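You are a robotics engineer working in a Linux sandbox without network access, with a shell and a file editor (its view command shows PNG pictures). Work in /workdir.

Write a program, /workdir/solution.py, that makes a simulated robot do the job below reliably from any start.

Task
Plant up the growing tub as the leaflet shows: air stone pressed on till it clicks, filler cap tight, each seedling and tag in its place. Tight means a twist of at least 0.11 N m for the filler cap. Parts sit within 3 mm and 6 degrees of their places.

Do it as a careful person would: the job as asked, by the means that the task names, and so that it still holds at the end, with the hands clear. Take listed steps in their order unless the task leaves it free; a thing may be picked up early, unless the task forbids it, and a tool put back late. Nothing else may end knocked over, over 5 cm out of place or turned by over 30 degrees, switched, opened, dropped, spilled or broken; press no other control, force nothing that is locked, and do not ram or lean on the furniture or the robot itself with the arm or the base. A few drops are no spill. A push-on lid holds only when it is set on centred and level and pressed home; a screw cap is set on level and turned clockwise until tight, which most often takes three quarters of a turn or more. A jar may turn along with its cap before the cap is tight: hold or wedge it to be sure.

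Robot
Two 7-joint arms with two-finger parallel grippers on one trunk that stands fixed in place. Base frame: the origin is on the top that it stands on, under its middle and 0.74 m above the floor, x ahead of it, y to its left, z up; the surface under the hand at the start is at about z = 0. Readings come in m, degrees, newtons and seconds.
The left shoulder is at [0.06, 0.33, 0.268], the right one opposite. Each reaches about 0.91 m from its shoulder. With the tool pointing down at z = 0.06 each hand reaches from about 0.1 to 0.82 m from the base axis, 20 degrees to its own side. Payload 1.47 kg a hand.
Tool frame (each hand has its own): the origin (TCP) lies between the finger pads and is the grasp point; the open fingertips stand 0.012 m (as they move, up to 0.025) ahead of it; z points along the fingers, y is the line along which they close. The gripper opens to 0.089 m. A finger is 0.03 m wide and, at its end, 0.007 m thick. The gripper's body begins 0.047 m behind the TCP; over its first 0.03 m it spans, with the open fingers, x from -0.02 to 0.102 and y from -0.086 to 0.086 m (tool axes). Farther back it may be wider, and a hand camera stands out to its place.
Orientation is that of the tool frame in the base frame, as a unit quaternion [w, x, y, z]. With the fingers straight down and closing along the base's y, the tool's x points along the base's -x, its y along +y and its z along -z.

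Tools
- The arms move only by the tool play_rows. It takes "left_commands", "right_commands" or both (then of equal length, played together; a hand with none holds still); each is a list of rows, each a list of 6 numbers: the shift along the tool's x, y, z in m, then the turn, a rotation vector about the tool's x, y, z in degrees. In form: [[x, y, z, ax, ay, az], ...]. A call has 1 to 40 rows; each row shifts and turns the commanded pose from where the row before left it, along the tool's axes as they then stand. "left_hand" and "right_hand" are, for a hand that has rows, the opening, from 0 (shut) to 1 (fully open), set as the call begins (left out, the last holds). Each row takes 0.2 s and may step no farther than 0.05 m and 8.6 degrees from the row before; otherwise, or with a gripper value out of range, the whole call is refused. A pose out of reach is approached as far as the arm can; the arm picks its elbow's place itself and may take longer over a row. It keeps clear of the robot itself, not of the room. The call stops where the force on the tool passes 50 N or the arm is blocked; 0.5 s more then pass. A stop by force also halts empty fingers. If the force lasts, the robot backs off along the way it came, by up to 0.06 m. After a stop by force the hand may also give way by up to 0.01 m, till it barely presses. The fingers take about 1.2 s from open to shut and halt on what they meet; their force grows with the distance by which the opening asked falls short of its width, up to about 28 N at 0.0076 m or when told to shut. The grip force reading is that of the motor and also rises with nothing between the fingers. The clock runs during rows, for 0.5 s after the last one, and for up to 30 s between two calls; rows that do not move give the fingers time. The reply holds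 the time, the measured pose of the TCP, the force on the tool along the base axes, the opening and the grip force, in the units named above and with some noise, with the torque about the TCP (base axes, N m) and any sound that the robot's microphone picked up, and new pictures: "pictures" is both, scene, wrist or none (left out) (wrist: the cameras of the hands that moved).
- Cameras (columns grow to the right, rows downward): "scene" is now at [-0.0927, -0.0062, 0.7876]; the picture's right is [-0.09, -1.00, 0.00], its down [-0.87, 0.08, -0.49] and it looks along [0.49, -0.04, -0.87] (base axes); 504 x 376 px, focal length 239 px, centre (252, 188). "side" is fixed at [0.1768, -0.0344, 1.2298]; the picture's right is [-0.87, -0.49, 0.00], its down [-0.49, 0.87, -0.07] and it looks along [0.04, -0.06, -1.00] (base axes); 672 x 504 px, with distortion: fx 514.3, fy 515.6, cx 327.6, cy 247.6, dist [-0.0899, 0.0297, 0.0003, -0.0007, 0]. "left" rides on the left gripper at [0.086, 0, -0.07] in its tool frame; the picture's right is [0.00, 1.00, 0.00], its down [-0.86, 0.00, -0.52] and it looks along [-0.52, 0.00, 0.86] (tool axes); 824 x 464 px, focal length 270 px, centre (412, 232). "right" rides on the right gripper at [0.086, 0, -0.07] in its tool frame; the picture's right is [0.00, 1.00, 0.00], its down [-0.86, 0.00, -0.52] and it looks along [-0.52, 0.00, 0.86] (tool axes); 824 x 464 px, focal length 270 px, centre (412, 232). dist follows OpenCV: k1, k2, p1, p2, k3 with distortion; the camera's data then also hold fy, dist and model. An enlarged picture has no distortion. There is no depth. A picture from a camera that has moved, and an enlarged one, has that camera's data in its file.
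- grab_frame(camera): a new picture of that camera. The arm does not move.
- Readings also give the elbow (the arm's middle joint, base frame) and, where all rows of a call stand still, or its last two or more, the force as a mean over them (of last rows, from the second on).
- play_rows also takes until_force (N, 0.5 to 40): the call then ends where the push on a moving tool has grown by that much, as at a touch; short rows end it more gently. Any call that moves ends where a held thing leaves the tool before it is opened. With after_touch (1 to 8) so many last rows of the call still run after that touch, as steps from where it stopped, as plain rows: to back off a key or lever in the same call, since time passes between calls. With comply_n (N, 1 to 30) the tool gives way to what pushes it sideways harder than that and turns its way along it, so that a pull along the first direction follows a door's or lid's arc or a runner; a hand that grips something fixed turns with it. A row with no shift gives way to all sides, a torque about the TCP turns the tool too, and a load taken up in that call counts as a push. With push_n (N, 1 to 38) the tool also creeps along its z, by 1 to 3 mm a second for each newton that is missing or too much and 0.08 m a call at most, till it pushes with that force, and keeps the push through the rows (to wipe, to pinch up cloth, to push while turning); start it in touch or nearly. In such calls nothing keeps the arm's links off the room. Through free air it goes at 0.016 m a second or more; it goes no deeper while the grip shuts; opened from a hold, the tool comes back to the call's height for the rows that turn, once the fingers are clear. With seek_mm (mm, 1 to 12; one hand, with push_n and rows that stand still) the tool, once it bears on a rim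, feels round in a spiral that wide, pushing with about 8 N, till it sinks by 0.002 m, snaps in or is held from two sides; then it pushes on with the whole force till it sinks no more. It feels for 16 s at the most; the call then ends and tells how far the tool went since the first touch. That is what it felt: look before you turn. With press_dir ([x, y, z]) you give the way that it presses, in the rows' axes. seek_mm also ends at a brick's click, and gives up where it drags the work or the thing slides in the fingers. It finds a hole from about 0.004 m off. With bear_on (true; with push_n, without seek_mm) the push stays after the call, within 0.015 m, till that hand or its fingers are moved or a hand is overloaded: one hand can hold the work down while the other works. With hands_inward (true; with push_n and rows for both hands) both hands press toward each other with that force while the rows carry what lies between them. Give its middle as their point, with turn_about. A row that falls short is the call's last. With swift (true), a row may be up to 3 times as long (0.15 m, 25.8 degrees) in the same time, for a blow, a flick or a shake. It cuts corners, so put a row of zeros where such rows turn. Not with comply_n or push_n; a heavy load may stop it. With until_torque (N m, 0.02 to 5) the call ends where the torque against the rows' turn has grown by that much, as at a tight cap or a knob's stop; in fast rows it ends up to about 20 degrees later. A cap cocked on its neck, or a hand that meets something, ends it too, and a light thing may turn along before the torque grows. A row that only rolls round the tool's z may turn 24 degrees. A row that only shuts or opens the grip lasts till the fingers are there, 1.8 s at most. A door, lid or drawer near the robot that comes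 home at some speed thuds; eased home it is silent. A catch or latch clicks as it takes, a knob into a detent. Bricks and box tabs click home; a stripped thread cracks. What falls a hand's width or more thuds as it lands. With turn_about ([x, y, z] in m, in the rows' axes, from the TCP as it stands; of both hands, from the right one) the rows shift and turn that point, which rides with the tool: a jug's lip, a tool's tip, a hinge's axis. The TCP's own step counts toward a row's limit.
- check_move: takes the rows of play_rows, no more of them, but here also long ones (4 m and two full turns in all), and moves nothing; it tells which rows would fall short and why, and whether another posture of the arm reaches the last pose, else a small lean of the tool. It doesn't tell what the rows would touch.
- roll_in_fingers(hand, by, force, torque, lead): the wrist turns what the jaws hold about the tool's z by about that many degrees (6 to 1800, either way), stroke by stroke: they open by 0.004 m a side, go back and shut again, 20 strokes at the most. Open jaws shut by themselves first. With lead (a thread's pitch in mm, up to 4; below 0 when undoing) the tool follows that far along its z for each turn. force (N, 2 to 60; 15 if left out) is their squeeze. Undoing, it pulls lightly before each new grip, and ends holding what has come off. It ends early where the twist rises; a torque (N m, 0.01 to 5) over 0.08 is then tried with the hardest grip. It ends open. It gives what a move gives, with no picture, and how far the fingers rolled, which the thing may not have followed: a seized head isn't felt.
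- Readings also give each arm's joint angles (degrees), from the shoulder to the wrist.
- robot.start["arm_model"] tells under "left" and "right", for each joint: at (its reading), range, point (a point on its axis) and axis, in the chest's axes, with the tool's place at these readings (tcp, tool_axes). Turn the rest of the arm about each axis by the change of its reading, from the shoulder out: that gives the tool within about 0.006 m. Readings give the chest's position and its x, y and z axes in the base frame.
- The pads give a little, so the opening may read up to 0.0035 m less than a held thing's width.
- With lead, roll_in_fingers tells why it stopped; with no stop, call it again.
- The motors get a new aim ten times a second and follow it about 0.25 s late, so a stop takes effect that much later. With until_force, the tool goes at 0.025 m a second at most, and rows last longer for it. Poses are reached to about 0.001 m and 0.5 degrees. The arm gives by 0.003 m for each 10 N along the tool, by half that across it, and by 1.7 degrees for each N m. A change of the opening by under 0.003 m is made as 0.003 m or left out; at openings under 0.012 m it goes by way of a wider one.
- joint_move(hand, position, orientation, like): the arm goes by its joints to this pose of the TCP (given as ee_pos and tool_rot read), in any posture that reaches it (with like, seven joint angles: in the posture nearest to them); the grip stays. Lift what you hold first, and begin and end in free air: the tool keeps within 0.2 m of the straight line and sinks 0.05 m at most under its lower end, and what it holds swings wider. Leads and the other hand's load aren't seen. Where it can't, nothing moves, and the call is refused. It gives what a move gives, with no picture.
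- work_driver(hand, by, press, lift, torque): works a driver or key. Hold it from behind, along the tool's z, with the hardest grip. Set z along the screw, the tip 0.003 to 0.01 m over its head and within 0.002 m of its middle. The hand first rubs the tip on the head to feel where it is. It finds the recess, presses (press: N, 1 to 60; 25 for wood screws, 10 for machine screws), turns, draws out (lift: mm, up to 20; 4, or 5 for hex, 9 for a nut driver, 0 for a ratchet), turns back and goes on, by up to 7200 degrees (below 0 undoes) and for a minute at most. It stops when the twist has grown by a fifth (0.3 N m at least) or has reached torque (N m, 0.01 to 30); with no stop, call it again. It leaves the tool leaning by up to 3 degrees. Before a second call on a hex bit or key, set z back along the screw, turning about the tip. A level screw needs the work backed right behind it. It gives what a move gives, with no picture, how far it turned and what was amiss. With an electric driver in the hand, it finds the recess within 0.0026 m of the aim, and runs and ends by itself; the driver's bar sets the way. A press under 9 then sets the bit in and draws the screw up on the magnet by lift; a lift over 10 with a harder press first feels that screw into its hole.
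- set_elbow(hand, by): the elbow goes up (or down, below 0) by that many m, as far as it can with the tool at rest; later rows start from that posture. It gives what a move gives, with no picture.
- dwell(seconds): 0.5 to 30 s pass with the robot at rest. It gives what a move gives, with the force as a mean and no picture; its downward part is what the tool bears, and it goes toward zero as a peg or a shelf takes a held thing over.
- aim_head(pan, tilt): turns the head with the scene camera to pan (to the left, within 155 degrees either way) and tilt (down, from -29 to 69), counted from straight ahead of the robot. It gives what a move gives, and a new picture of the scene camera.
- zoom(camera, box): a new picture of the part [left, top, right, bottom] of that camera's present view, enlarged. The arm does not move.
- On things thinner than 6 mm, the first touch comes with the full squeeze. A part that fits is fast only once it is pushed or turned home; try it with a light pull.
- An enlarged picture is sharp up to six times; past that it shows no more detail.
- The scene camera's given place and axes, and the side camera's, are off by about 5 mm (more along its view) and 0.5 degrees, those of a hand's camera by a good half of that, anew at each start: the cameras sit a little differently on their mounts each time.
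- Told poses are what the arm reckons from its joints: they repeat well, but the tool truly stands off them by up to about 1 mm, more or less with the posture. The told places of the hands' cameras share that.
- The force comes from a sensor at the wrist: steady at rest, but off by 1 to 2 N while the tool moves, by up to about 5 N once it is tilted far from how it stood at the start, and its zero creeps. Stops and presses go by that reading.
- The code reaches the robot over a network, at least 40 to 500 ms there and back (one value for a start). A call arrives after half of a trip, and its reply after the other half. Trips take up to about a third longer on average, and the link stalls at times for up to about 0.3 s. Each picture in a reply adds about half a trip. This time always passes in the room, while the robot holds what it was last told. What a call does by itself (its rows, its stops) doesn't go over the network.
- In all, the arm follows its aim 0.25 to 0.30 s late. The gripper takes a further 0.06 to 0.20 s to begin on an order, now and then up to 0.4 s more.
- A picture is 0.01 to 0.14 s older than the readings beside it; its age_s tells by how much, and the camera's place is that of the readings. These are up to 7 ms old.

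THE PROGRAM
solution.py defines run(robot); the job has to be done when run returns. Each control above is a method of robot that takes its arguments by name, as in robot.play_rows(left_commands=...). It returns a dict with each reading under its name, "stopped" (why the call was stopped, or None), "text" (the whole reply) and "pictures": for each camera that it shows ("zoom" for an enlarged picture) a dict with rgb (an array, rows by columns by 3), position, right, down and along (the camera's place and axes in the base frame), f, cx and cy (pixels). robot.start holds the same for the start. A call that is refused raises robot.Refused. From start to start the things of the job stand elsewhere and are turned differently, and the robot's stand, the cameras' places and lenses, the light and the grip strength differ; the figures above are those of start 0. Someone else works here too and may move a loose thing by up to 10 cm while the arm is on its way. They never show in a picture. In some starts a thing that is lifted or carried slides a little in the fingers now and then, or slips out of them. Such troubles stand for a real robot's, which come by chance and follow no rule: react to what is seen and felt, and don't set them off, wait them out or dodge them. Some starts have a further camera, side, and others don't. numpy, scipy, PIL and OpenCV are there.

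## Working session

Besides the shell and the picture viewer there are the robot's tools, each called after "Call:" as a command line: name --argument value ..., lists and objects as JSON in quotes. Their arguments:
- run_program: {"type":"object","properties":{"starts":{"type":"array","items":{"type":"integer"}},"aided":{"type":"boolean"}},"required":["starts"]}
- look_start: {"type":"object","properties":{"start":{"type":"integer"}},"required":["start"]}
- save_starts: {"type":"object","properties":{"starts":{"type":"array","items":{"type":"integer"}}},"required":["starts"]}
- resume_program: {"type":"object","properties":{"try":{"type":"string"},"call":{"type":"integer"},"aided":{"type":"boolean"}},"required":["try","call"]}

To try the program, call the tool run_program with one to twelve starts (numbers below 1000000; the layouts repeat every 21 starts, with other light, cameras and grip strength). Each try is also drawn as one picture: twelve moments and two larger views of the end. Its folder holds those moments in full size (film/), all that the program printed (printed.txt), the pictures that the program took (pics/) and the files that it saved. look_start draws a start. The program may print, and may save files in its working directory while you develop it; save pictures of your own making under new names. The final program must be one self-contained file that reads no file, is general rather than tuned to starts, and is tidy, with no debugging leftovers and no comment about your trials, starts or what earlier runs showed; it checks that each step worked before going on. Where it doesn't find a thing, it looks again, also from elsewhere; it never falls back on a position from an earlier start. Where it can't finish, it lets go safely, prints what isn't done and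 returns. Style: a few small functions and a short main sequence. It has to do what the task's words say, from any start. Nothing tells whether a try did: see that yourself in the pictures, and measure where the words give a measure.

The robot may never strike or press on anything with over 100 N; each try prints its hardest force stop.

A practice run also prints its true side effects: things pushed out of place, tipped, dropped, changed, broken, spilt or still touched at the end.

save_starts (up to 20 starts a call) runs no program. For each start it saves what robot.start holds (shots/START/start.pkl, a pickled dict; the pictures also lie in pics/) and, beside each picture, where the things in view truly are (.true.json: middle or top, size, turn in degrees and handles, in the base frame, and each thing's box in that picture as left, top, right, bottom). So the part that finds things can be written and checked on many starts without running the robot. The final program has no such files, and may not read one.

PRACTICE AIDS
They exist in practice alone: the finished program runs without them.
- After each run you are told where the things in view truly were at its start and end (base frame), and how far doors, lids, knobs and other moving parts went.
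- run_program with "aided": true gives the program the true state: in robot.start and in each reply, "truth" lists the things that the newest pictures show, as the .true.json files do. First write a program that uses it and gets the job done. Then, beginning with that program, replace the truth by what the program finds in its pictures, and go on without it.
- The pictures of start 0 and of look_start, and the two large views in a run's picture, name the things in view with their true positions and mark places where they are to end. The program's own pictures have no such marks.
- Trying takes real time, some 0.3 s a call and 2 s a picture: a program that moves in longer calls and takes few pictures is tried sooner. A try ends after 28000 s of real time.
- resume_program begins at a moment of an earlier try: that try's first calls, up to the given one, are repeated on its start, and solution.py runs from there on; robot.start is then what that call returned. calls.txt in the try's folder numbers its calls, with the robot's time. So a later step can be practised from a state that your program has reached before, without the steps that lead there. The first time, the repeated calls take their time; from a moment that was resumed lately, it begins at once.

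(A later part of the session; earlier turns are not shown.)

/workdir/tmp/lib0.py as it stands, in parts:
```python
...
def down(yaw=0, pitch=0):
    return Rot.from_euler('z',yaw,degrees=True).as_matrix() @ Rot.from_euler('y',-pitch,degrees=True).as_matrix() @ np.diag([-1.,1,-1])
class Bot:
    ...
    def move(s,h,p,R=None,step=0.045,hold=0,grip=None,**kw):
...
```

View /workdir/tmp/m.png

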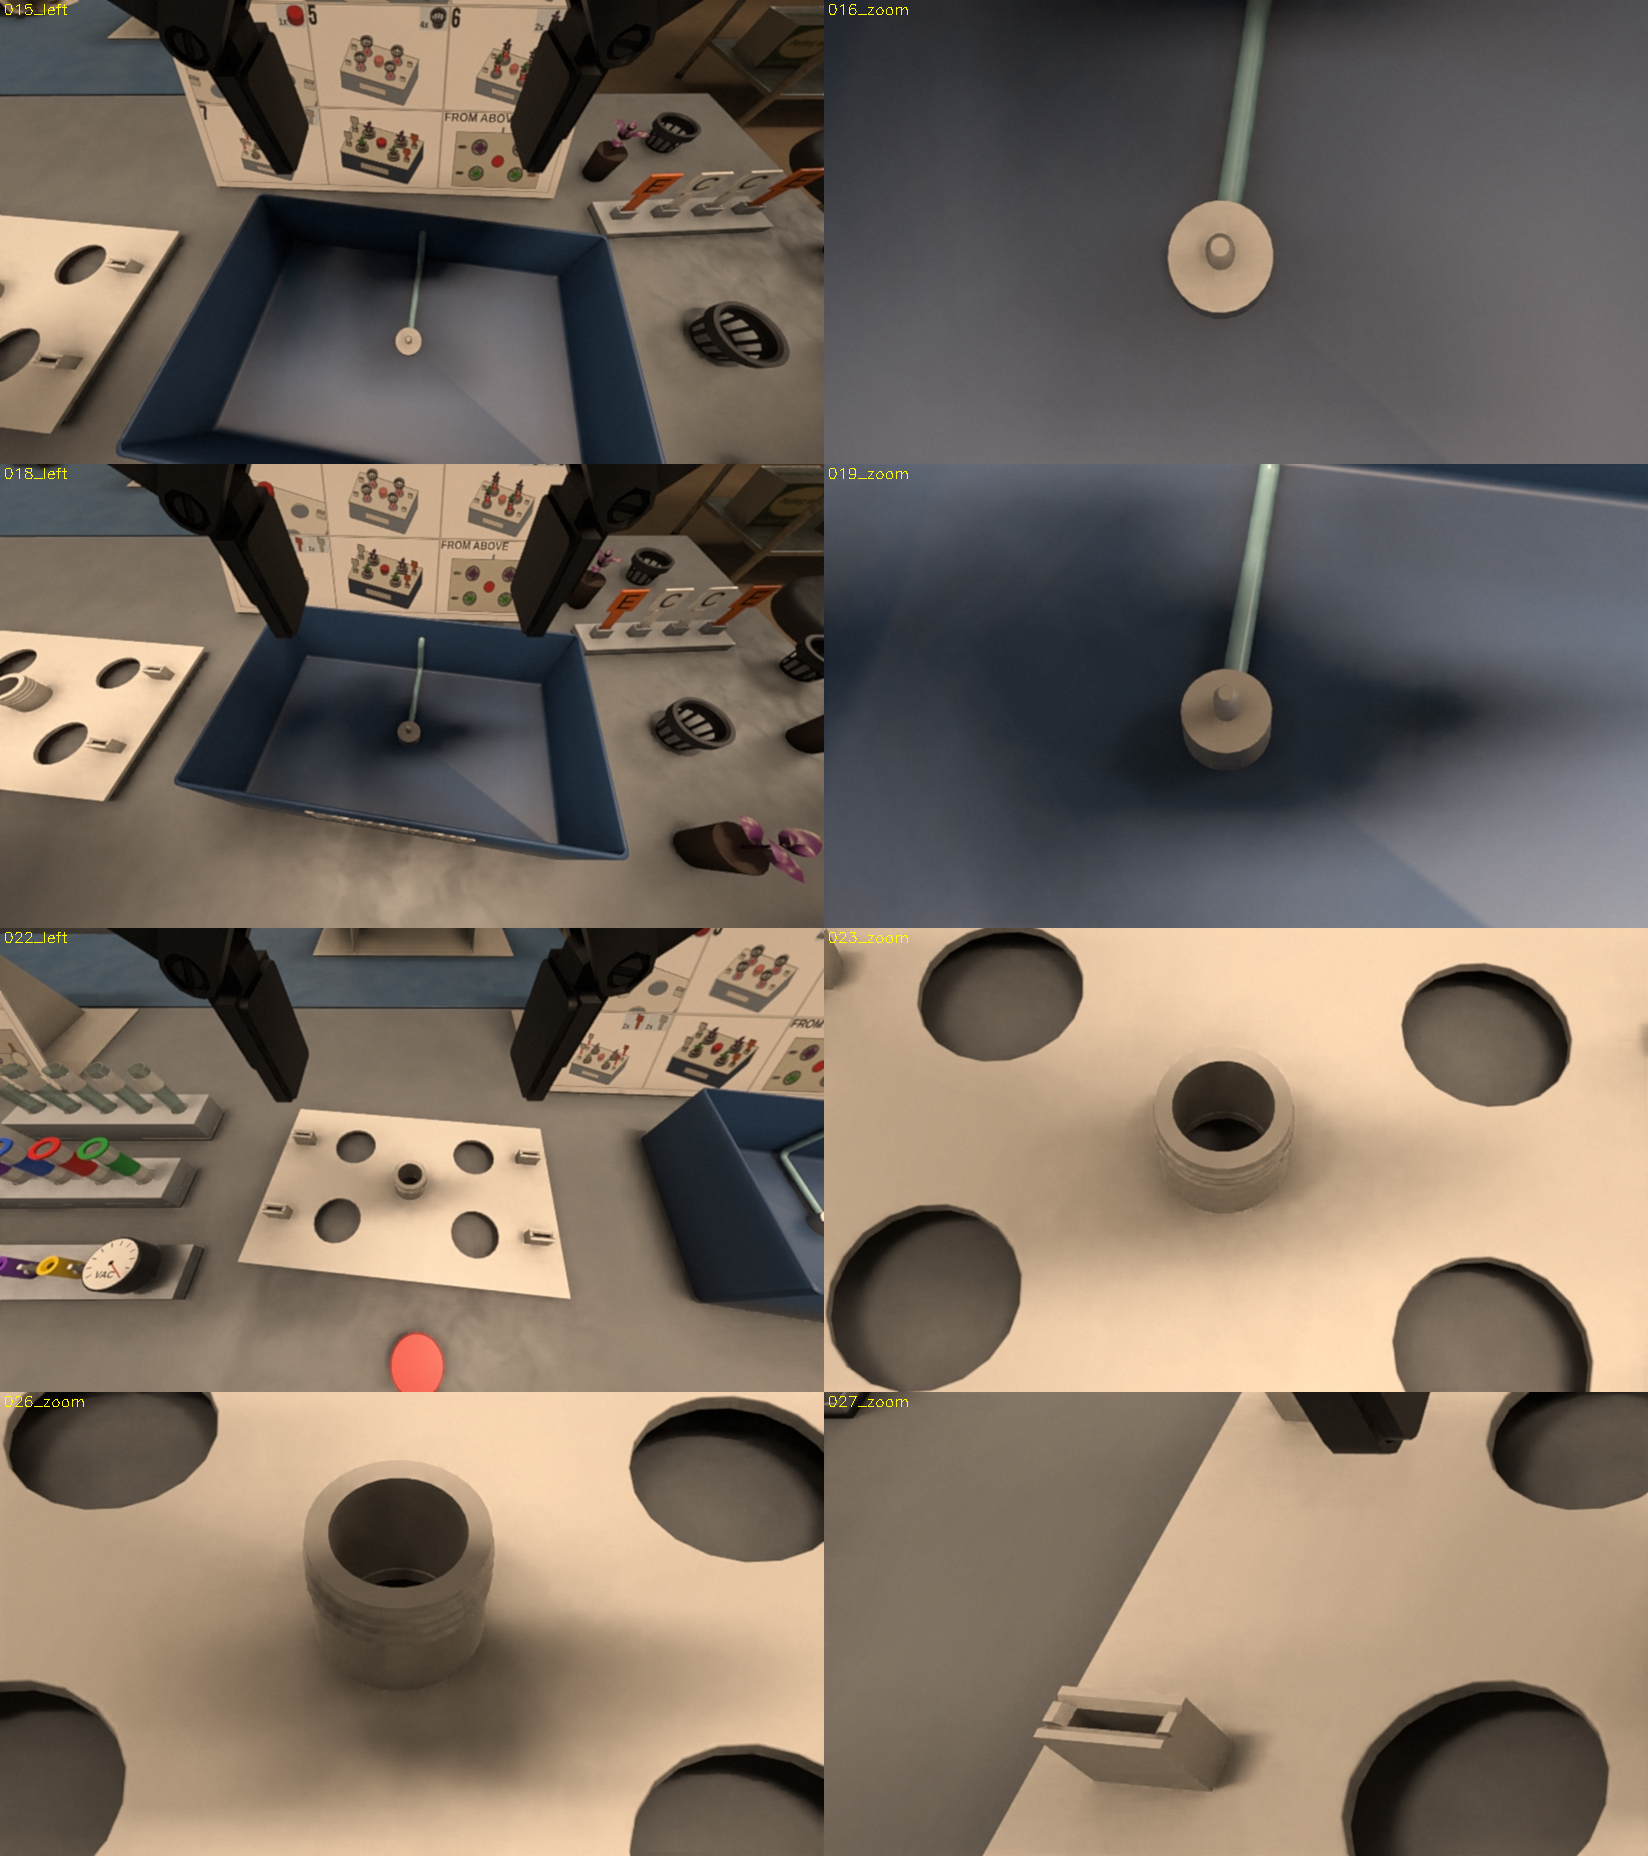

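View /workdir/tmp/m2.png

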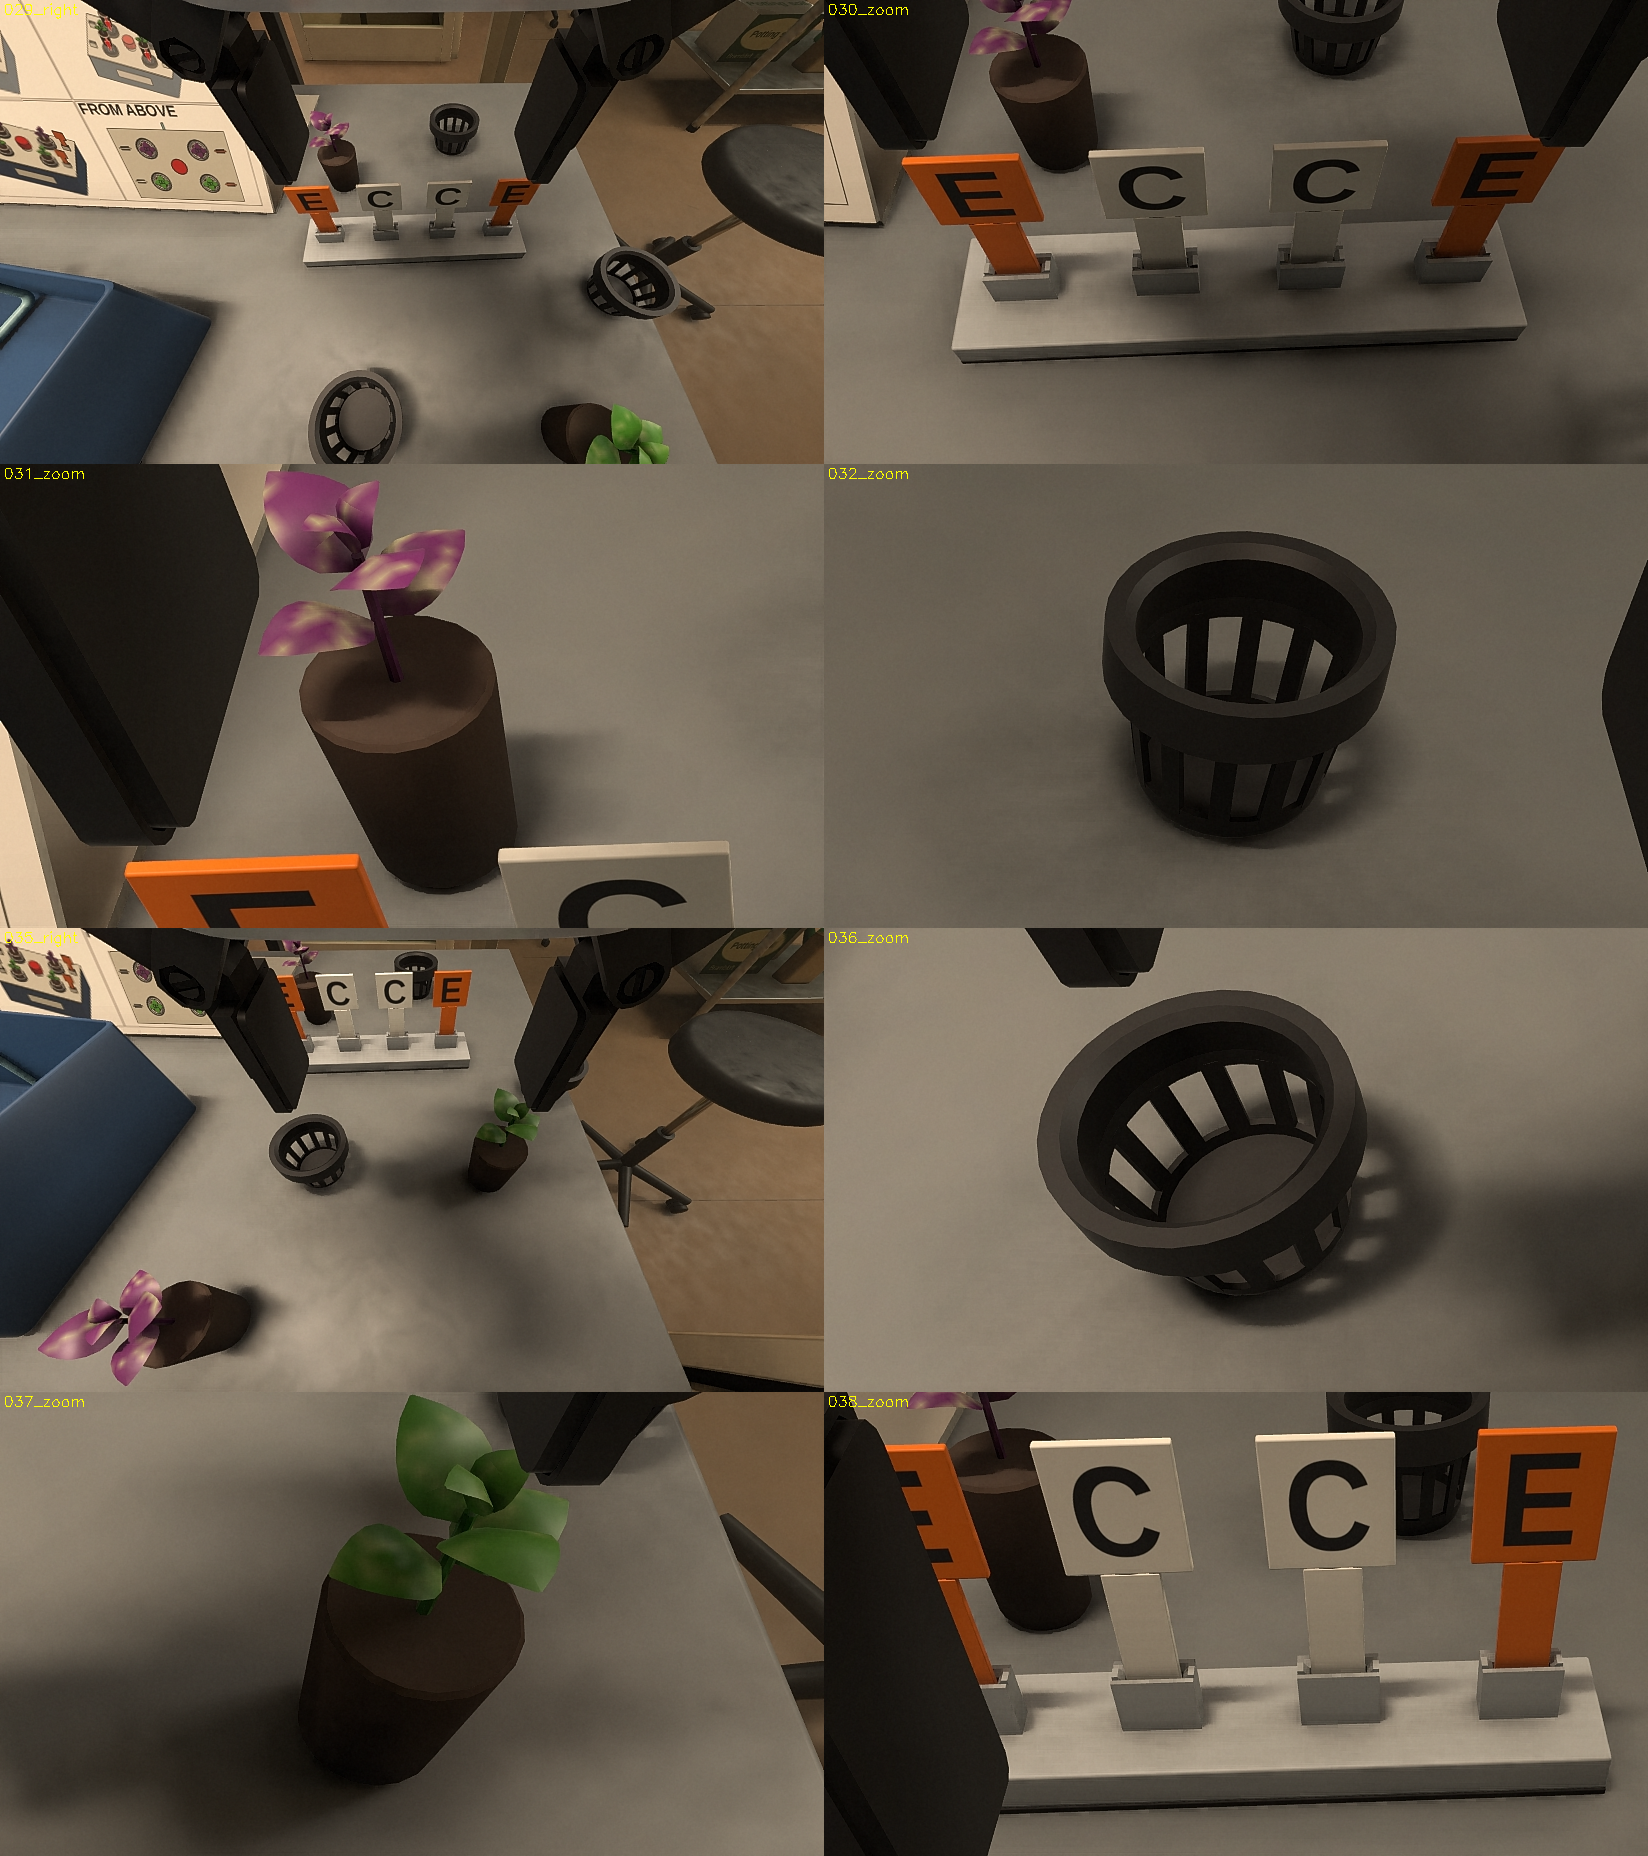

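```bash
cd /workdir; cat > tmp/truths.py <<'E'
import pickle, json, glob, numpy as np
def truth(s):
    th={}
    for f in glob.glob(f'/workdir/shots/{s}/pics/*.true.json'):
        for t in json.load(open(f))['things']:
            th[(t['name'],tuple(t['centre']))]=t
    return [th[k] for k in sorted(th)]
E
cat > tmp/lay.py <<'E'
import sys; sys.path.insert(0,'tmp')
from truths import *
import cv2
from PIL import Image
ims=[]
col={'air stone':(80,160,255),'filler cap':(255,0,0),'net pot':(0,0,0),'green basil seedling':(0,200,0),'purple basil seedling':(200,0,200),'control tag':(255,255,255),'experiment tag':(255,128,0),'growing tub':(0,0,200),'tub lid':(240,240,200),'tub leaflet':(120,90,60)}
S=280
for s in range(21):
    T=truth(s); im=np.full((280,480,3),150,np.uint8)
    P=lambda x,y:(int(210-y*S),int(240-x*S))
    for y in (-.33,.33): cv2.circle(im,P(.06,y),int(.063*S),(255,255,255),-1)
    cv2.circle(im,P(0,0),3,(0,0,0),-1)
    for t in T:
        c=np.array(t['centre'][:2]);a=np.radians(t['yaw']);ex=np.array([np.cos(a),np.sin(a)]);ey=np.array([-ex[1],ex[0]])
        if t['size'][0]>.1 or 'tag' in t['name']:
            pts=np.array([P(*(c+i*ex*t['size'][0]/2+j*ey*t['size'][1]/2)) for i,j in((1,1),(1,-1),(-1,-1),(-1,1))])
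            cv2.polylines(im,[pts],True,col.get(t['name'],(0,255,255)),2)
        else: cv2.circle(im,P(*c),int(t['size'][0]/2*S),col.get(t['name'],(0,255,255)),-1)
    cv2.putText(im,str(s),(5,20),0,0.7,(255,255,0),2); cv2.rectangle(im,(0,0),(479,279),(0,0,0)); ims.append(im)
    g=lambda n:[(t['centre'][:2],t['yaw']) for t in T if t['name']==n]
    print(s,len(T),'tub',g('growing tub'),'lid',g('tub lid'),'stone',g('air stone'),'cap',g('filler cap'),'leaf',g('tub leaflet'),'tag',g('control tag')[:1], set(t['name'] for t in T)-set(col))
Image.fromarray(np.vstack([np.hstack(ims[i:i+3]) for i in range(0,21,3)])).save('tmp/m.png')
ims=[]
for s in list(range(23))+[42]:
    im=np.array(Image.open(f'shots/{s}/pics/000_left.png').convert('RGB'))[::-1,::-1][100:380,200:680].copy()
    cv2.putText(im,str(s),(5,20),0,0.7,(255,255,0),2); ims.append(im)
Image.fromarray(np.vstack([np.hstack(ims[i:i+4]) for i in range(0,24,4)])).save('tmp/m2.png')
E
python3 tmp/lay.py
```

```text
0 16 tub [([0.328, -0.049], -99.0)] lid [([0.361, 0.358], -96.0)] stone [([0.124, 0.02], 170.0)] cap [([0.213, 0.353], -175.0)] leaf [([0.593, -0.021], -93.0)] tag [([0.456, -0.337], -88.0)] set()
1 16 tub [([0.336, -0.268], 68.0)] lid [([0.471, 0.109], -62.0)] stone [([0.271, 0.11], -100.0)] cap [([0.095, 0.033], 100.0)] leaf [] tag [([0.455, -0.674], -90.0)] set()
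2 16 tub [([0.332, 0.065], -171.0)] lid [([0.414, 0.385], -178.0)] stone [([0.255, 0.253], 107.0)] cap [([0.165, 0.256], -153.0)] leaf [] tag [([0.455, -0.374], -90.0)] set()
3 16 tub [([0.312, -0.239], 176.0)] lid [([0.391, 0.065], -93.0)] stone [([0.229, -0.004], 135.0)] cap [([0.049, -0.149], -123.0)] leaf [] tag [([0.389, -0.63], -61.0)] set()
4 16 tub [([0.288, 0.142], -96.0)] lid [([0.494, 0.447], -19.0)] stone [([0.438, 0.196], -171.0)] cap [([0.279, 0.524], -128.0)] leaf [] tag [([0.457, -0.273], -94.0)] set()
5 16 tub [([0.272, -0.127], -1.0)] lid [([0.434, 0.297], 99.0)] stone [([0.315, 0.087], 0.0)] cap [([0.179, 0.084], 102.0)] leaf [] tag [([0.451, -0.49], -90.0)] set()
6 16 tub [([0.357, 0.061], 92.0)] lid [([0.396, 0.435], 170.0)] stone [([0.132, 0.407], -145.0)] cap [([0.156, 0.215], 18.0)] leaf [] tag [([0.455, -0.274], -90.0)] set()
7 16 tub [([0.242, -0.285], 86.0)] lid [([0.398, 0.072], -8.0)] stone [([0.068, -0.141], 144.0)] cap [([0.132, -0.064], 114.0)] leaf [] tag [([0.455, -0.674], -90.0)] set()
8 16 tub [([0.228, -0.089], 69.0)] lid [([0.383, 0.263], -89.0)] stone [([0.156, 0.175], 108.0)] cap [([0.204, 0.272], 144.0)] leaf [] tag [([0.469, -0.497], -104.0)] set()
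9 16 tub [([0.28, -0.109], -137.0)] lid [([0.424, 0.225], -170.0)] stone [([0.172, 0.235], 94.0)] cap [([0.216, 0.132], 118.0)] leaf [] tag [([0.447, -0.575], -93.0)] set()
10 16 tub [([0.263, 0.034], 171.0)] lid [([0.492, 0.4], 21.0)] stone [([0.251, 0.287], 109.0)] cap [([0.126, 0.23], 33.0)] leaf [] tag [([0.454, -0.338], -88.0)] set()
11 16 tub [([0.289, -0.289], -88.0)] lid [([0.43, 0.082], -153.0)] stone [([0.171, -0.081], -177.0)] cap [([0.169, 0.007], -34.0)] leaf [] tag [([0.428, -0.674], -96.0)] set()
12 16 tub [([0.278, -0.286], 85.0)] lid [([0.479, 0.06], 155.0)] stone [([0.201, -0.089], 20.0)] cap [([0.103, 0.017], -92.0)] leaf [] tag [([0.41, -0.633], -82.0)] set()
13 16 tub [([0.308, -0.01], -90.0)] lid [([0.345, 0.363], -4.0)] stone [([0.229, 0.219], 76.0)] cap [([0.344, 0.218], 23.0)] leaf [] tag [([0.528, -0.386], -91.0)] set()
14 16 tub [([0.346, -0.177], -80.0)] lid [([0.333, 0.22], -10.0)] stone [([0.401, 0.036], -23.0)] cap [([0.149, -0.181], -59.0)] leaf [] tag [([0.465, -0.577], -90.0)] set()
15 16 tub [([0.288, -0.039], -70.0)] lid [([0.401, 0.395], 175.0)] stone [([0.204, 0.234], 77.0)] cap [([0.358, 0.229], -87.0)] leaf [] tag [([0.464, -0.315], -79.0)] set()
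16 16 tub [([0.206, 0.039], 89.0)] lid [([0.455, 0.367], 12.0)] stone [([0.417, 0.12], -75.0)] cap [([0.208, 0.241], -44.0)] leaf [] tag [([0.349, -0.347], -64.0)] set()
17 16 tub [([0.238, 0.083], 82.0)] lid [([0.476, 0.506], 169.0)] stone [([0.419, 0.064], 102.0)] cap [([0.294, 0.283], 113.0)] leaf [] tag [([0.461, -0.213], -95.0)] set()
18 16 tub [([0.317, 0.083], -90.0)] lid [([0.347, 0.461], 4.0)] stone [([0.465, 0.25], 77.0)] cap [([0.186, 0.302], -75.0)] leaf [] tag [([0.442, -0.26], -86.0)] set()
19 16 tub [([0.308, -0.31], -90.0)] lid [([0.503, 0.06], -12.0)] stone [([0.152, -0.205], 72.0)] cap [([0.188, 0.071], 166.0)] leaf [] tag [([0.348, -0.64], -115.0)] set()
20 16 tub [([0.294, 0.115], 3.0)] lid [([0.451, 0.509], 74.0)] stone [([0.406, 0.304], 43.0)] cap [([0.186, 0.43], -23.0)] leaf [] tag [([0.465, -0.214], -86.0)] set()
```

View /workdir/tmp/m.png

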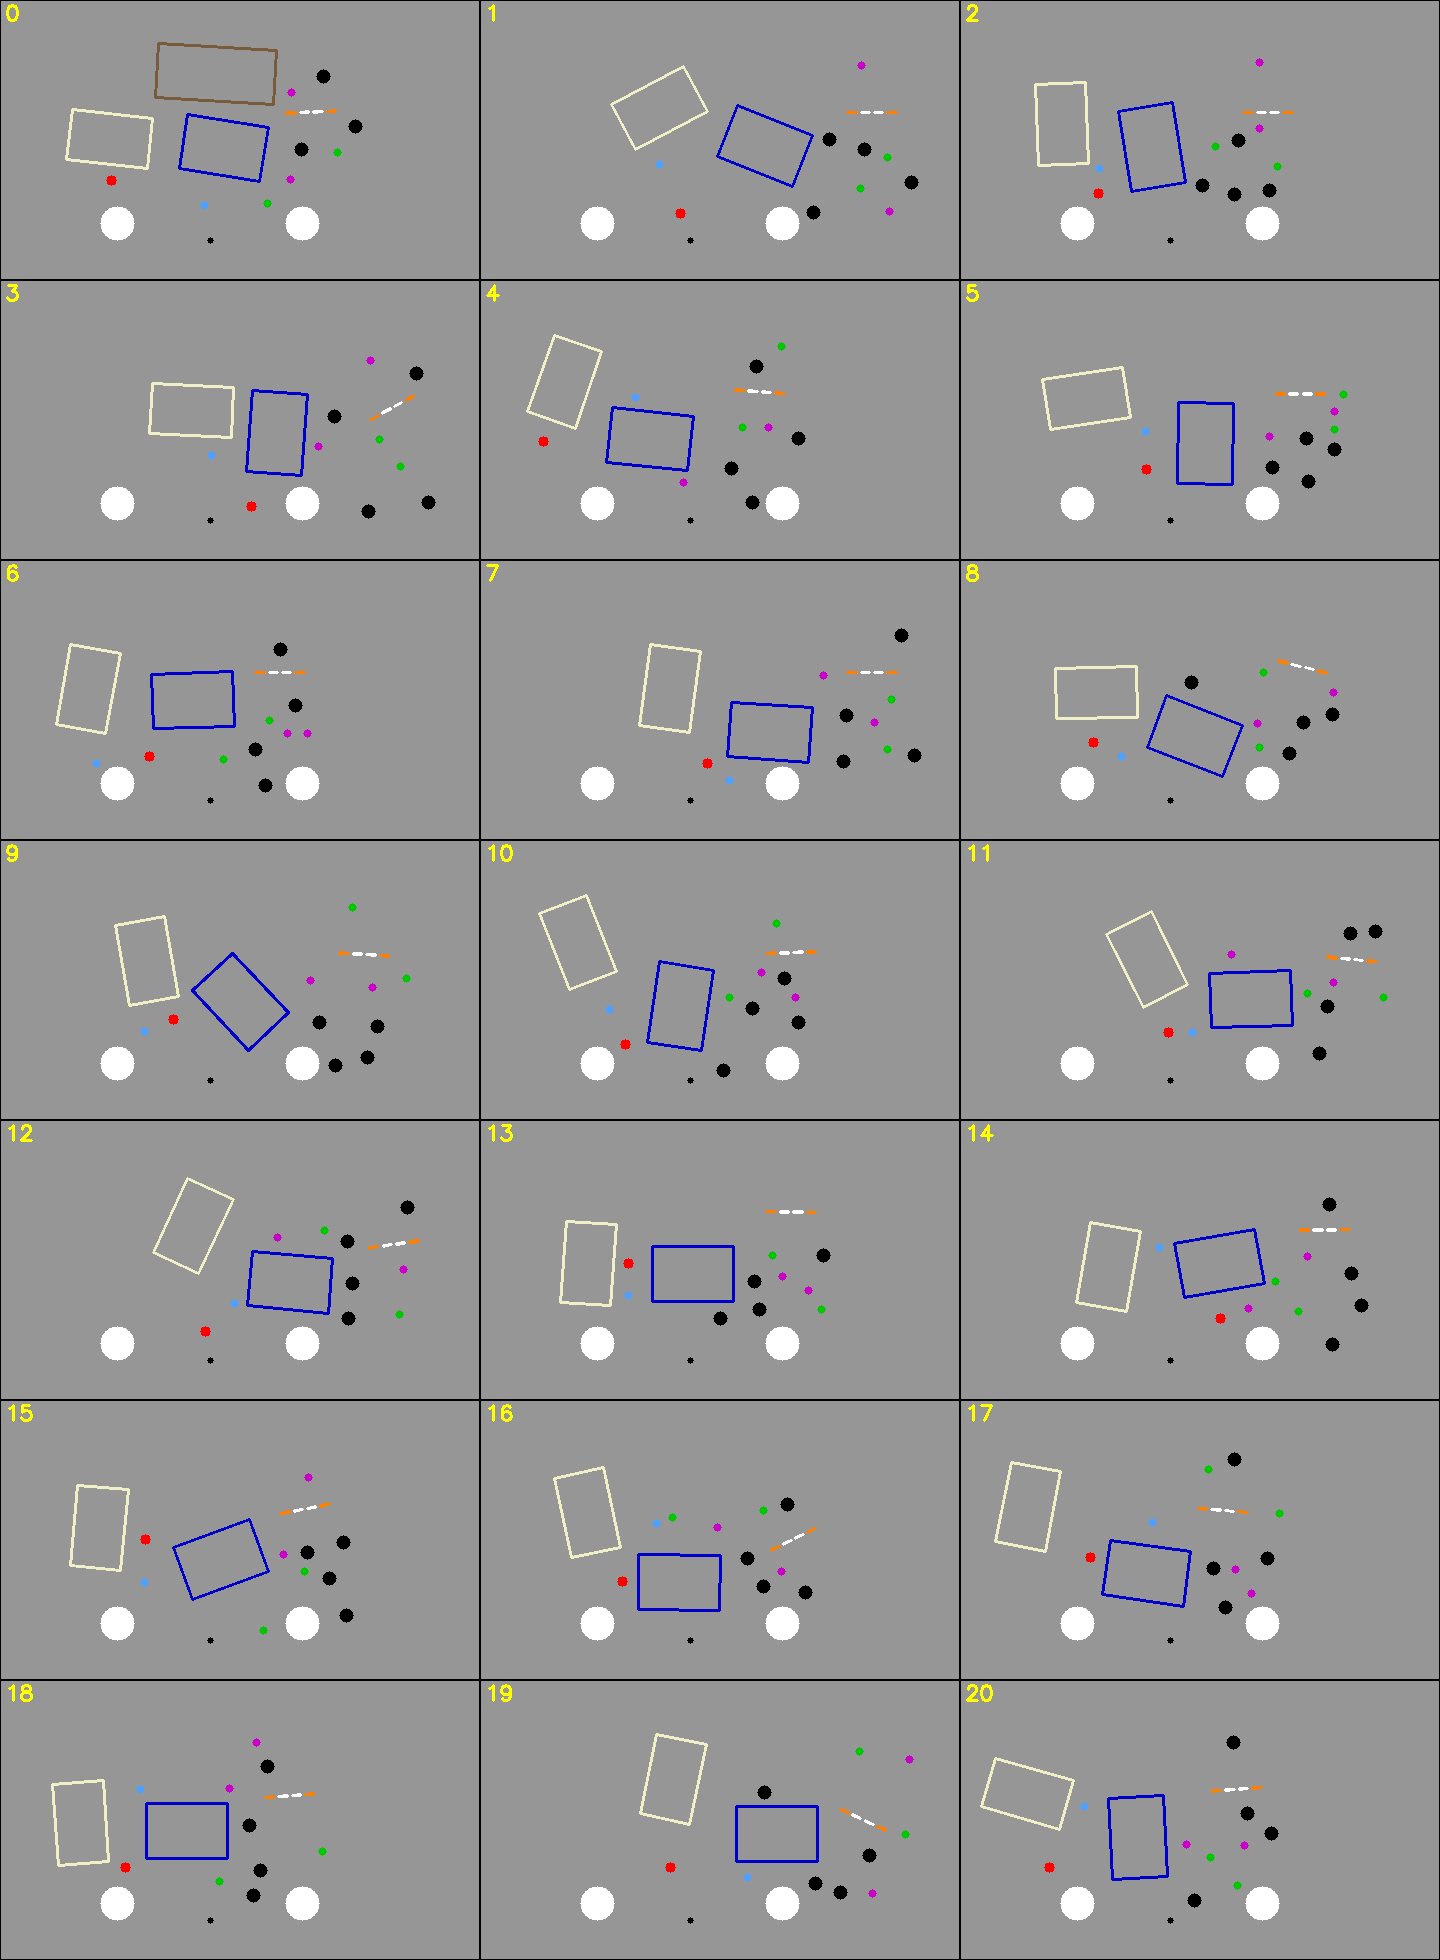

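View /workdir/tmp/m2.png

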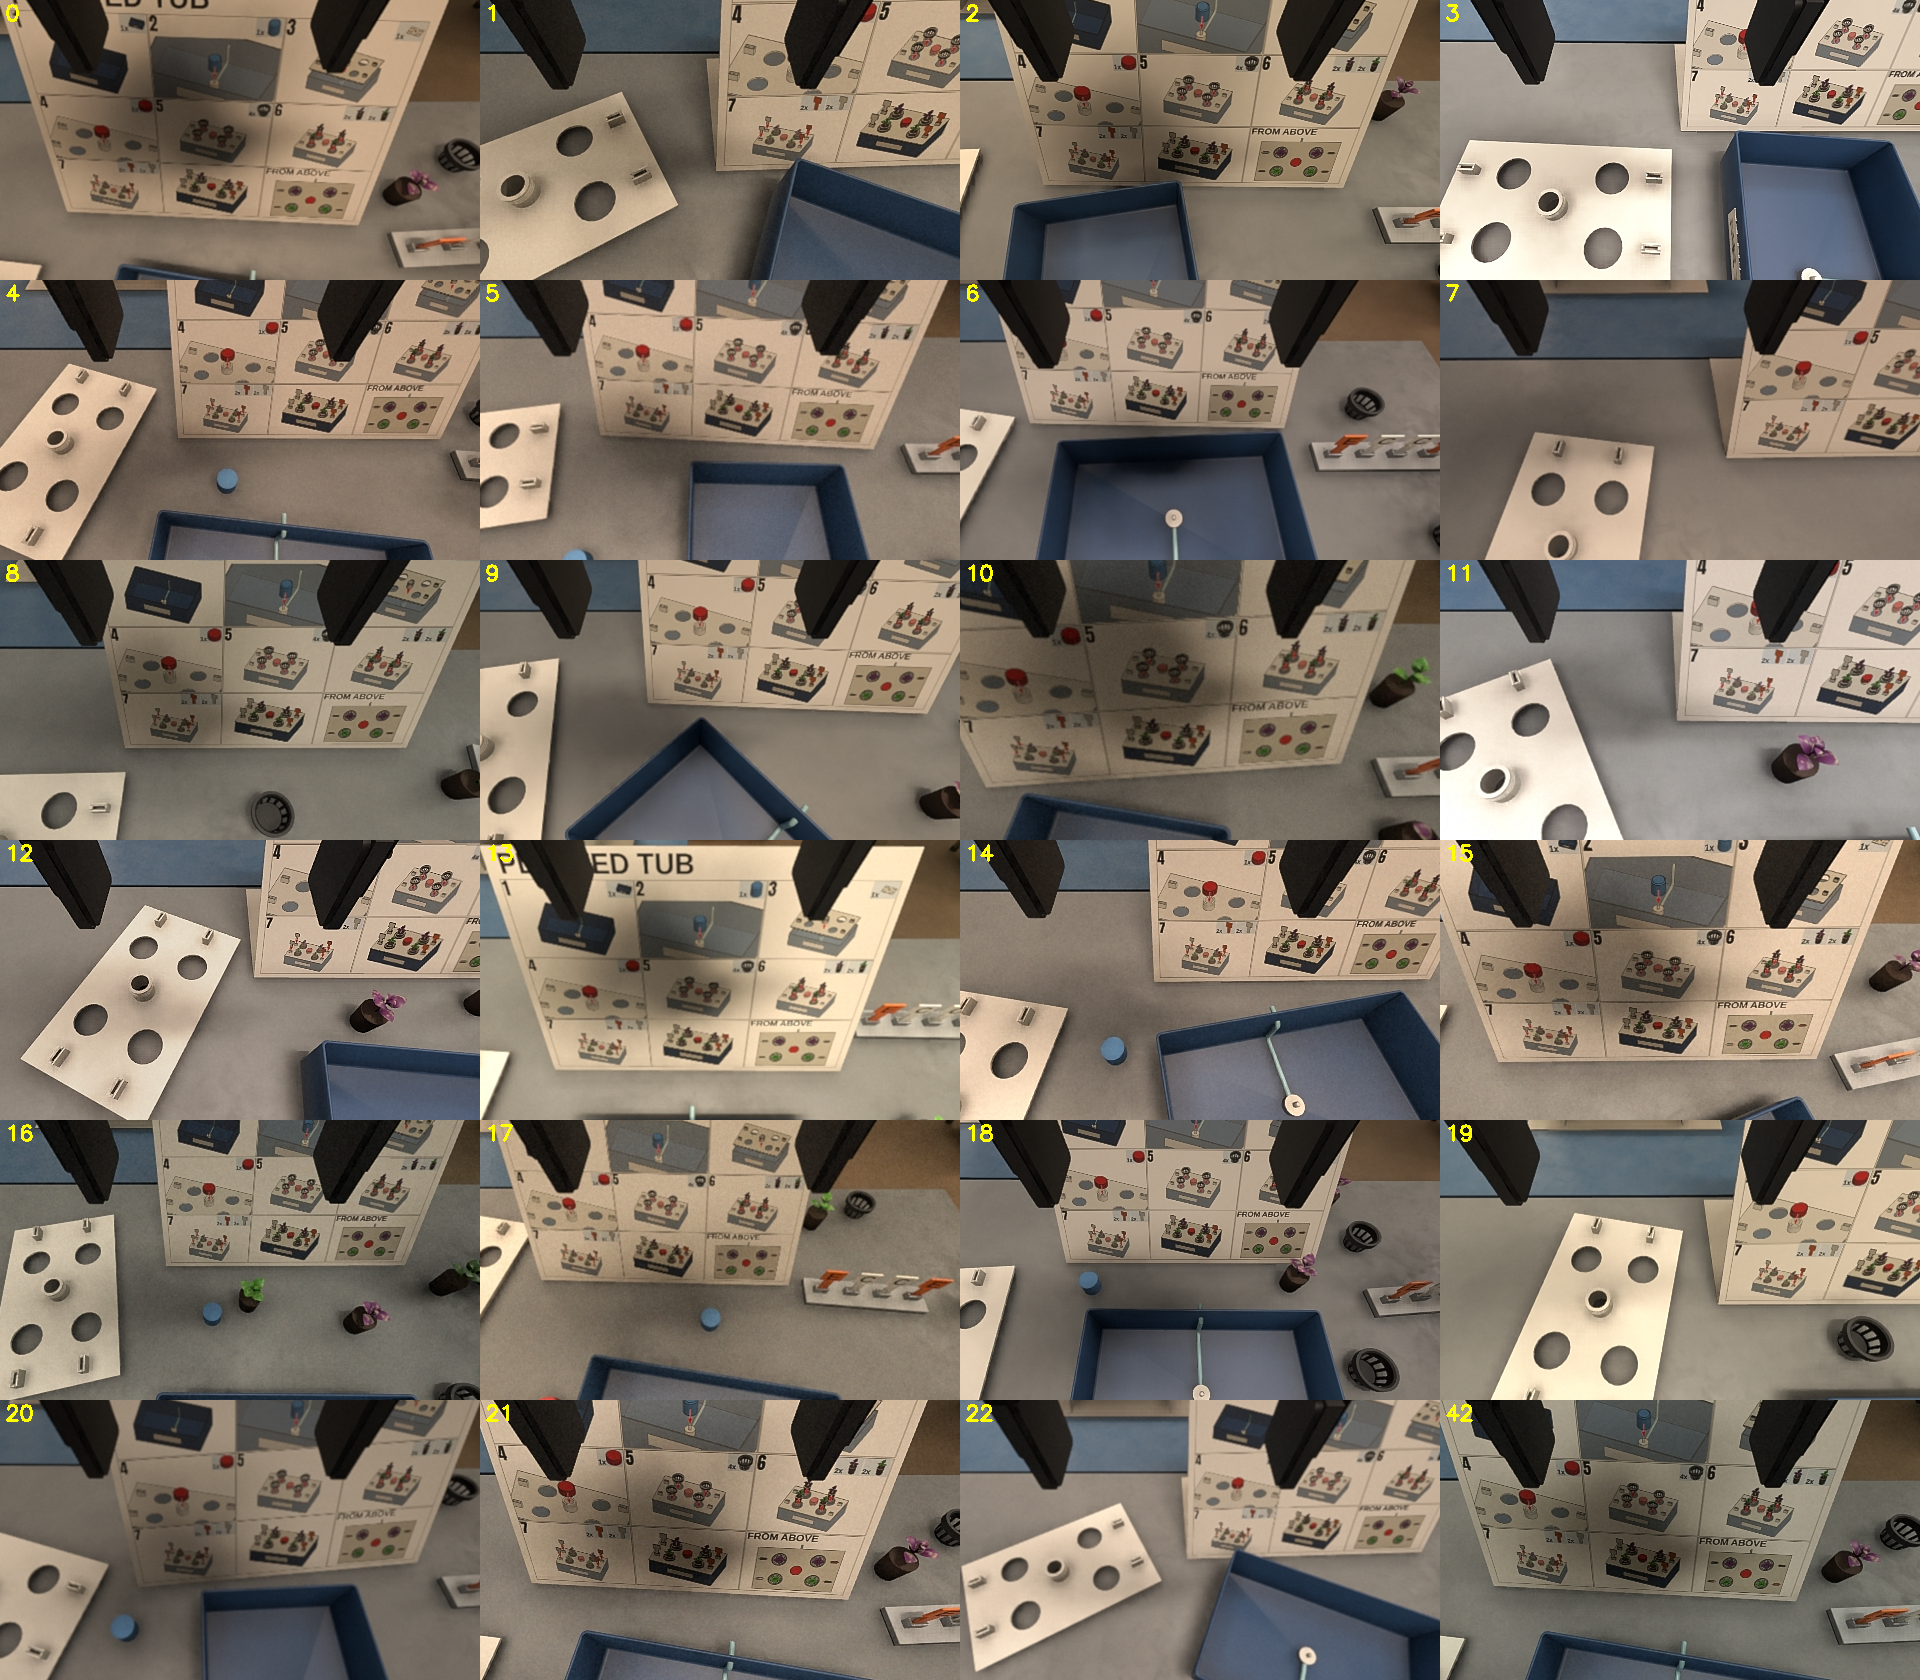

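```bash
cd /workdir; cat tmp/lib0.py > solution.py; cat >> solution.py <<'E'
def run(robot):
    b=Bot(robot)
    b.move('left',[0.3,0.45,0.3],down(0,0))
    b.move('right',[0.33,-0.33,0.25],down(0,0))
    print(b.last['right_joint angles'])
    first=True
    for z in (0.03,0.16):
      for r in (0.10,0.12,0.14,0.16,0.18,0.20):
        for yaw in (0,90,170):
            p=np.array([0.06+r,-0.33,z]); R=down(yaw)
            p0,R0=b.p['right'],b.R['right']
            mid=np.array([0.33,-0.33,z])
            rv=np.degrees(Rot.from_matrix(R0.T@R).as_rotvec())
            rows=[list(R0.T@(mid-p0))+list(rv), list(R.T@(p-mid))+[0,0,0]]
            res=robot.check_move(right_commands=[[float(v) for v in x] for x in rows])
            if first: print(res); first=False
            print(z,r,yaw,res['text'].replace('\n',' | '))
    b.move('right',[0.33,-0.33,0.16],down(0,0))
    for r in (0.22,0.2,0.18,0.16,0.14,0.12):
        b.move('right',[0.06+r,-0.33,0.16],down(0,0))
        print(b.last['right_joint angles'])
    print(b.last['text'])
    robot.grab_frame(camera='side')
E
```

```text
(no output)
```

Call:
run_program --starts '[5]' --aided true

```text
start 5: the program ran to its end; ended at 28 s after 46 calls; force stops 0; side effects: none; picture: runs/005_start5/film.png
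truly, at the start (base frame, m): growing tub middle [0.272, -0.127, 0.043], turned -1.0 degrees; tub lid middle [0.434, 0.297, 0.02], turned 99.0 degrees; net pot middle [0.189, -0.366, 0.018], turned 170.0 degrees; green basil seedling middle [0.325, -0.588, 0.039], turned 89.0 degrees; control tag middle [0.451, -0.49, 0.046], turned -90.0 degrees; net pot middle [0.291, -0.487, 0.018], turned 71.0 degrees; green basil seedling middle [0.45, -0.618, 0.039], turned 28.0 degrees; experiment tag middle [0.451, -0.394, 0.046], turned -90.0 degrees; net pot middle [0.136, -0.493, 0.018], turned -14.0 degrees; purple basil seedling middle [0.386, -0.587, 0.039], turned -102.0 degrees; control tag middle [0.451, -0.442, 0.046], turned -90.0 degrees; net pot middle [0.252, -0.586, 0.018], turned 152.0 degrees; purple basil seedling middle [0.299, -0.357, 0.039], turned 86.0 degrees; experiment tag middle [0.451, -0.538, 0.046], turned -90.0 degrees; air stone middle [0.315, 0.087, 0.015], turned 0.0 degrees; filler cap middle [0.179, 0.084, 0.009], turned 102.0 degrees
truly, at the end (base frame, m): growing tub middle [0.272, -0.127, 0.043], turned -1.0 degrees; tub lid middle [0.434, 0.297, 0.02], turned 99.0 degrees; net pot middle [0.189, -0.366, 0.018], turned 170.0 degrees; green basil seedling middle [0.325, -0.588, 0.039], turned 89.0 degrees; control tag middle [0.451, -0.49, 0.046], turned -90.0 degrees; net pot middle [0.291, -0.487, 0.018], turned 71.0 degrees; green basil seedling middle [0.45, -0.618, 0.039], turned 28.0 degrees; experiment tag middle [0.451, -0.394, 0.046], turned -90.0 degrees; net pot middle [0.136, -0.493, 0.018], turned -14.0 degrees; purple basil seedling middle [0.386, -0.587, 0.039], turned -102.0 degrees; control tag middle [0.451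, -0.442, 0.046], turned -90.0 degrees; net pot middle [0.252, -0.586, 0.018], turned 152.0 degrees; purple basil seedling middle [0.299, -0.357, 0.039], turned 86.0 degrees; experiment tag middle [0.451, -0.538, 0.046], turned -90.0 degrees; air stone middle [0.315, 0.087, 0.015], turned 0.0 degrees; filler cap middle [0.179, 0.084, 0.009], turned 102.0 degrees
.16 0 right hand would fall short: row 2 (row 2: the arm would meet the robot's body; short by 0.012 m and 0.0 degrees; no clear posture reaches the last pose from here; it does with the tool turned by [0.0, 15.0, 0.0] degrees about the base axes)
0.16 0.16 90 every row is in reach
0.16 0.16 170 every row is in reach
0.16 0.18 0 every row is in reach
0.16 0.18 90 every row is in reach
0.16 0.18 170 every row is in reach
0.16 0.2 0 every row is in reach
0.16 0.2 90 every row is in reach
0.16 0.2 170 every row is in reach
right to [ 0.33 -0.33  0.16] at [0.3297, -0.33, 0.1607] stop None F [-0.4, 0.2, 0.1] gap 0.0887 gf 0.0 t 20.2
right to [ 0.28 -0.33  0.16] at [0.2802, -0.3297, 0.1598] stop None F [-0.1, 0.0, 0.2] gap 0.0887 gf 0.0 t 21.4
[-50.4, -71.3, 45.5, 164.8, 43.2, 82.1, 140.3]
right to [ 0.26 -0.33  0.16] at [0.2601, -0.3295, 0.16] stop None F [0.0, -0.1, 0.1] gap 0.0887 gf 0.1 t 22.5
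[-47.3, -76.2, 42.3, 167.7, 41.2, 85.3, 140.9]
right to [ 0.24 -0.33  0.16] at [0.24, -0.3295, 0.1598] stop None F [-0.2, 0.2, -0.2] gap 0.0887 gf 0.0 t 24.1
[-22.9, -70.2, 22.5, 172.6, 21.8, 76.9, 159.9]
right to [ 0.22 -0.33  0.16] at [0.2402, -0.3294, 0.16] stop None F [-0.2, 0.2, -0.1] gap 0.0887 gf 0.1 t 25.2
[-23.1, -70.0, 22.6, 172.4, 21.8, 76.9, 159.8]
right to [ 0.2  -0.33  0.16] at [0.2402, -0.3294, 0.16] stop None F [-0.1, 0.1, -0.1] gap 0.0887 gf 0.0 t 26.3
[-23.1, -70.0, 22.6, 172.4, 21.8, 76.9, 159.8]
right to [ 0.18 -0.33  0.16] at [0.2402, -0.3294, 0.16] stop None F [-0.1, 0.1, -0.1] gap 0.0887 gf 0.1 t 27.3
[-23.1, -70.0, 22.6, 172.4, 21.8, 76.9, 159.8]
t: 27.3
left_ee_pos: [0.2996, 0.4498, 0.2995]
left_tool_rot: [0.001, 0.0, 1.0, 0.0]
left_contact_force: [-0.1, 0.0, 0.2]
left_ft_torque: [0.0, -0.02, 0.0]
left_finger_gap: 0.0887
left_grip_force: 0.0
left_joint angles: [42.0, -64.7, -39.3, 137.5, -35.5, 98.9, -163.6]
left_elbow: [-0.102, 0.52, 0.43]
right_ee_pos: [0.2402, -0.3294, 0.16]
right_tool_rot: [0.001, -0.001, 1.0, 0.0]
right_contact_force: [-0.1, 0.1, -0.1]
right_ft_torque: [-0.01, -0.02, 0.0]
right_finger_gap: 0.0887
right_grip_force: 0.1
right_joint angles: [-23.1, -70.0, 22.6, 172.4, 21.8, 76.9, 159.8]
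right_elbow: [-0.1699, -0.2101, 0.4138]
right hand out of reach, approached as far as the arm can: row 1 (row 1: the arm would meet the robot's body; short by 0.02 m and 0.0 degrees)
right joints allow a turn about the tool's z of: [0.0, -340.0]
chest position: [-0.0, 0.0, 0.268]
chest axes: [[1.0, 0.0, 0.0], [0.0, 1.0, 0.0], [0.0, 0.0, 1.0]]
```

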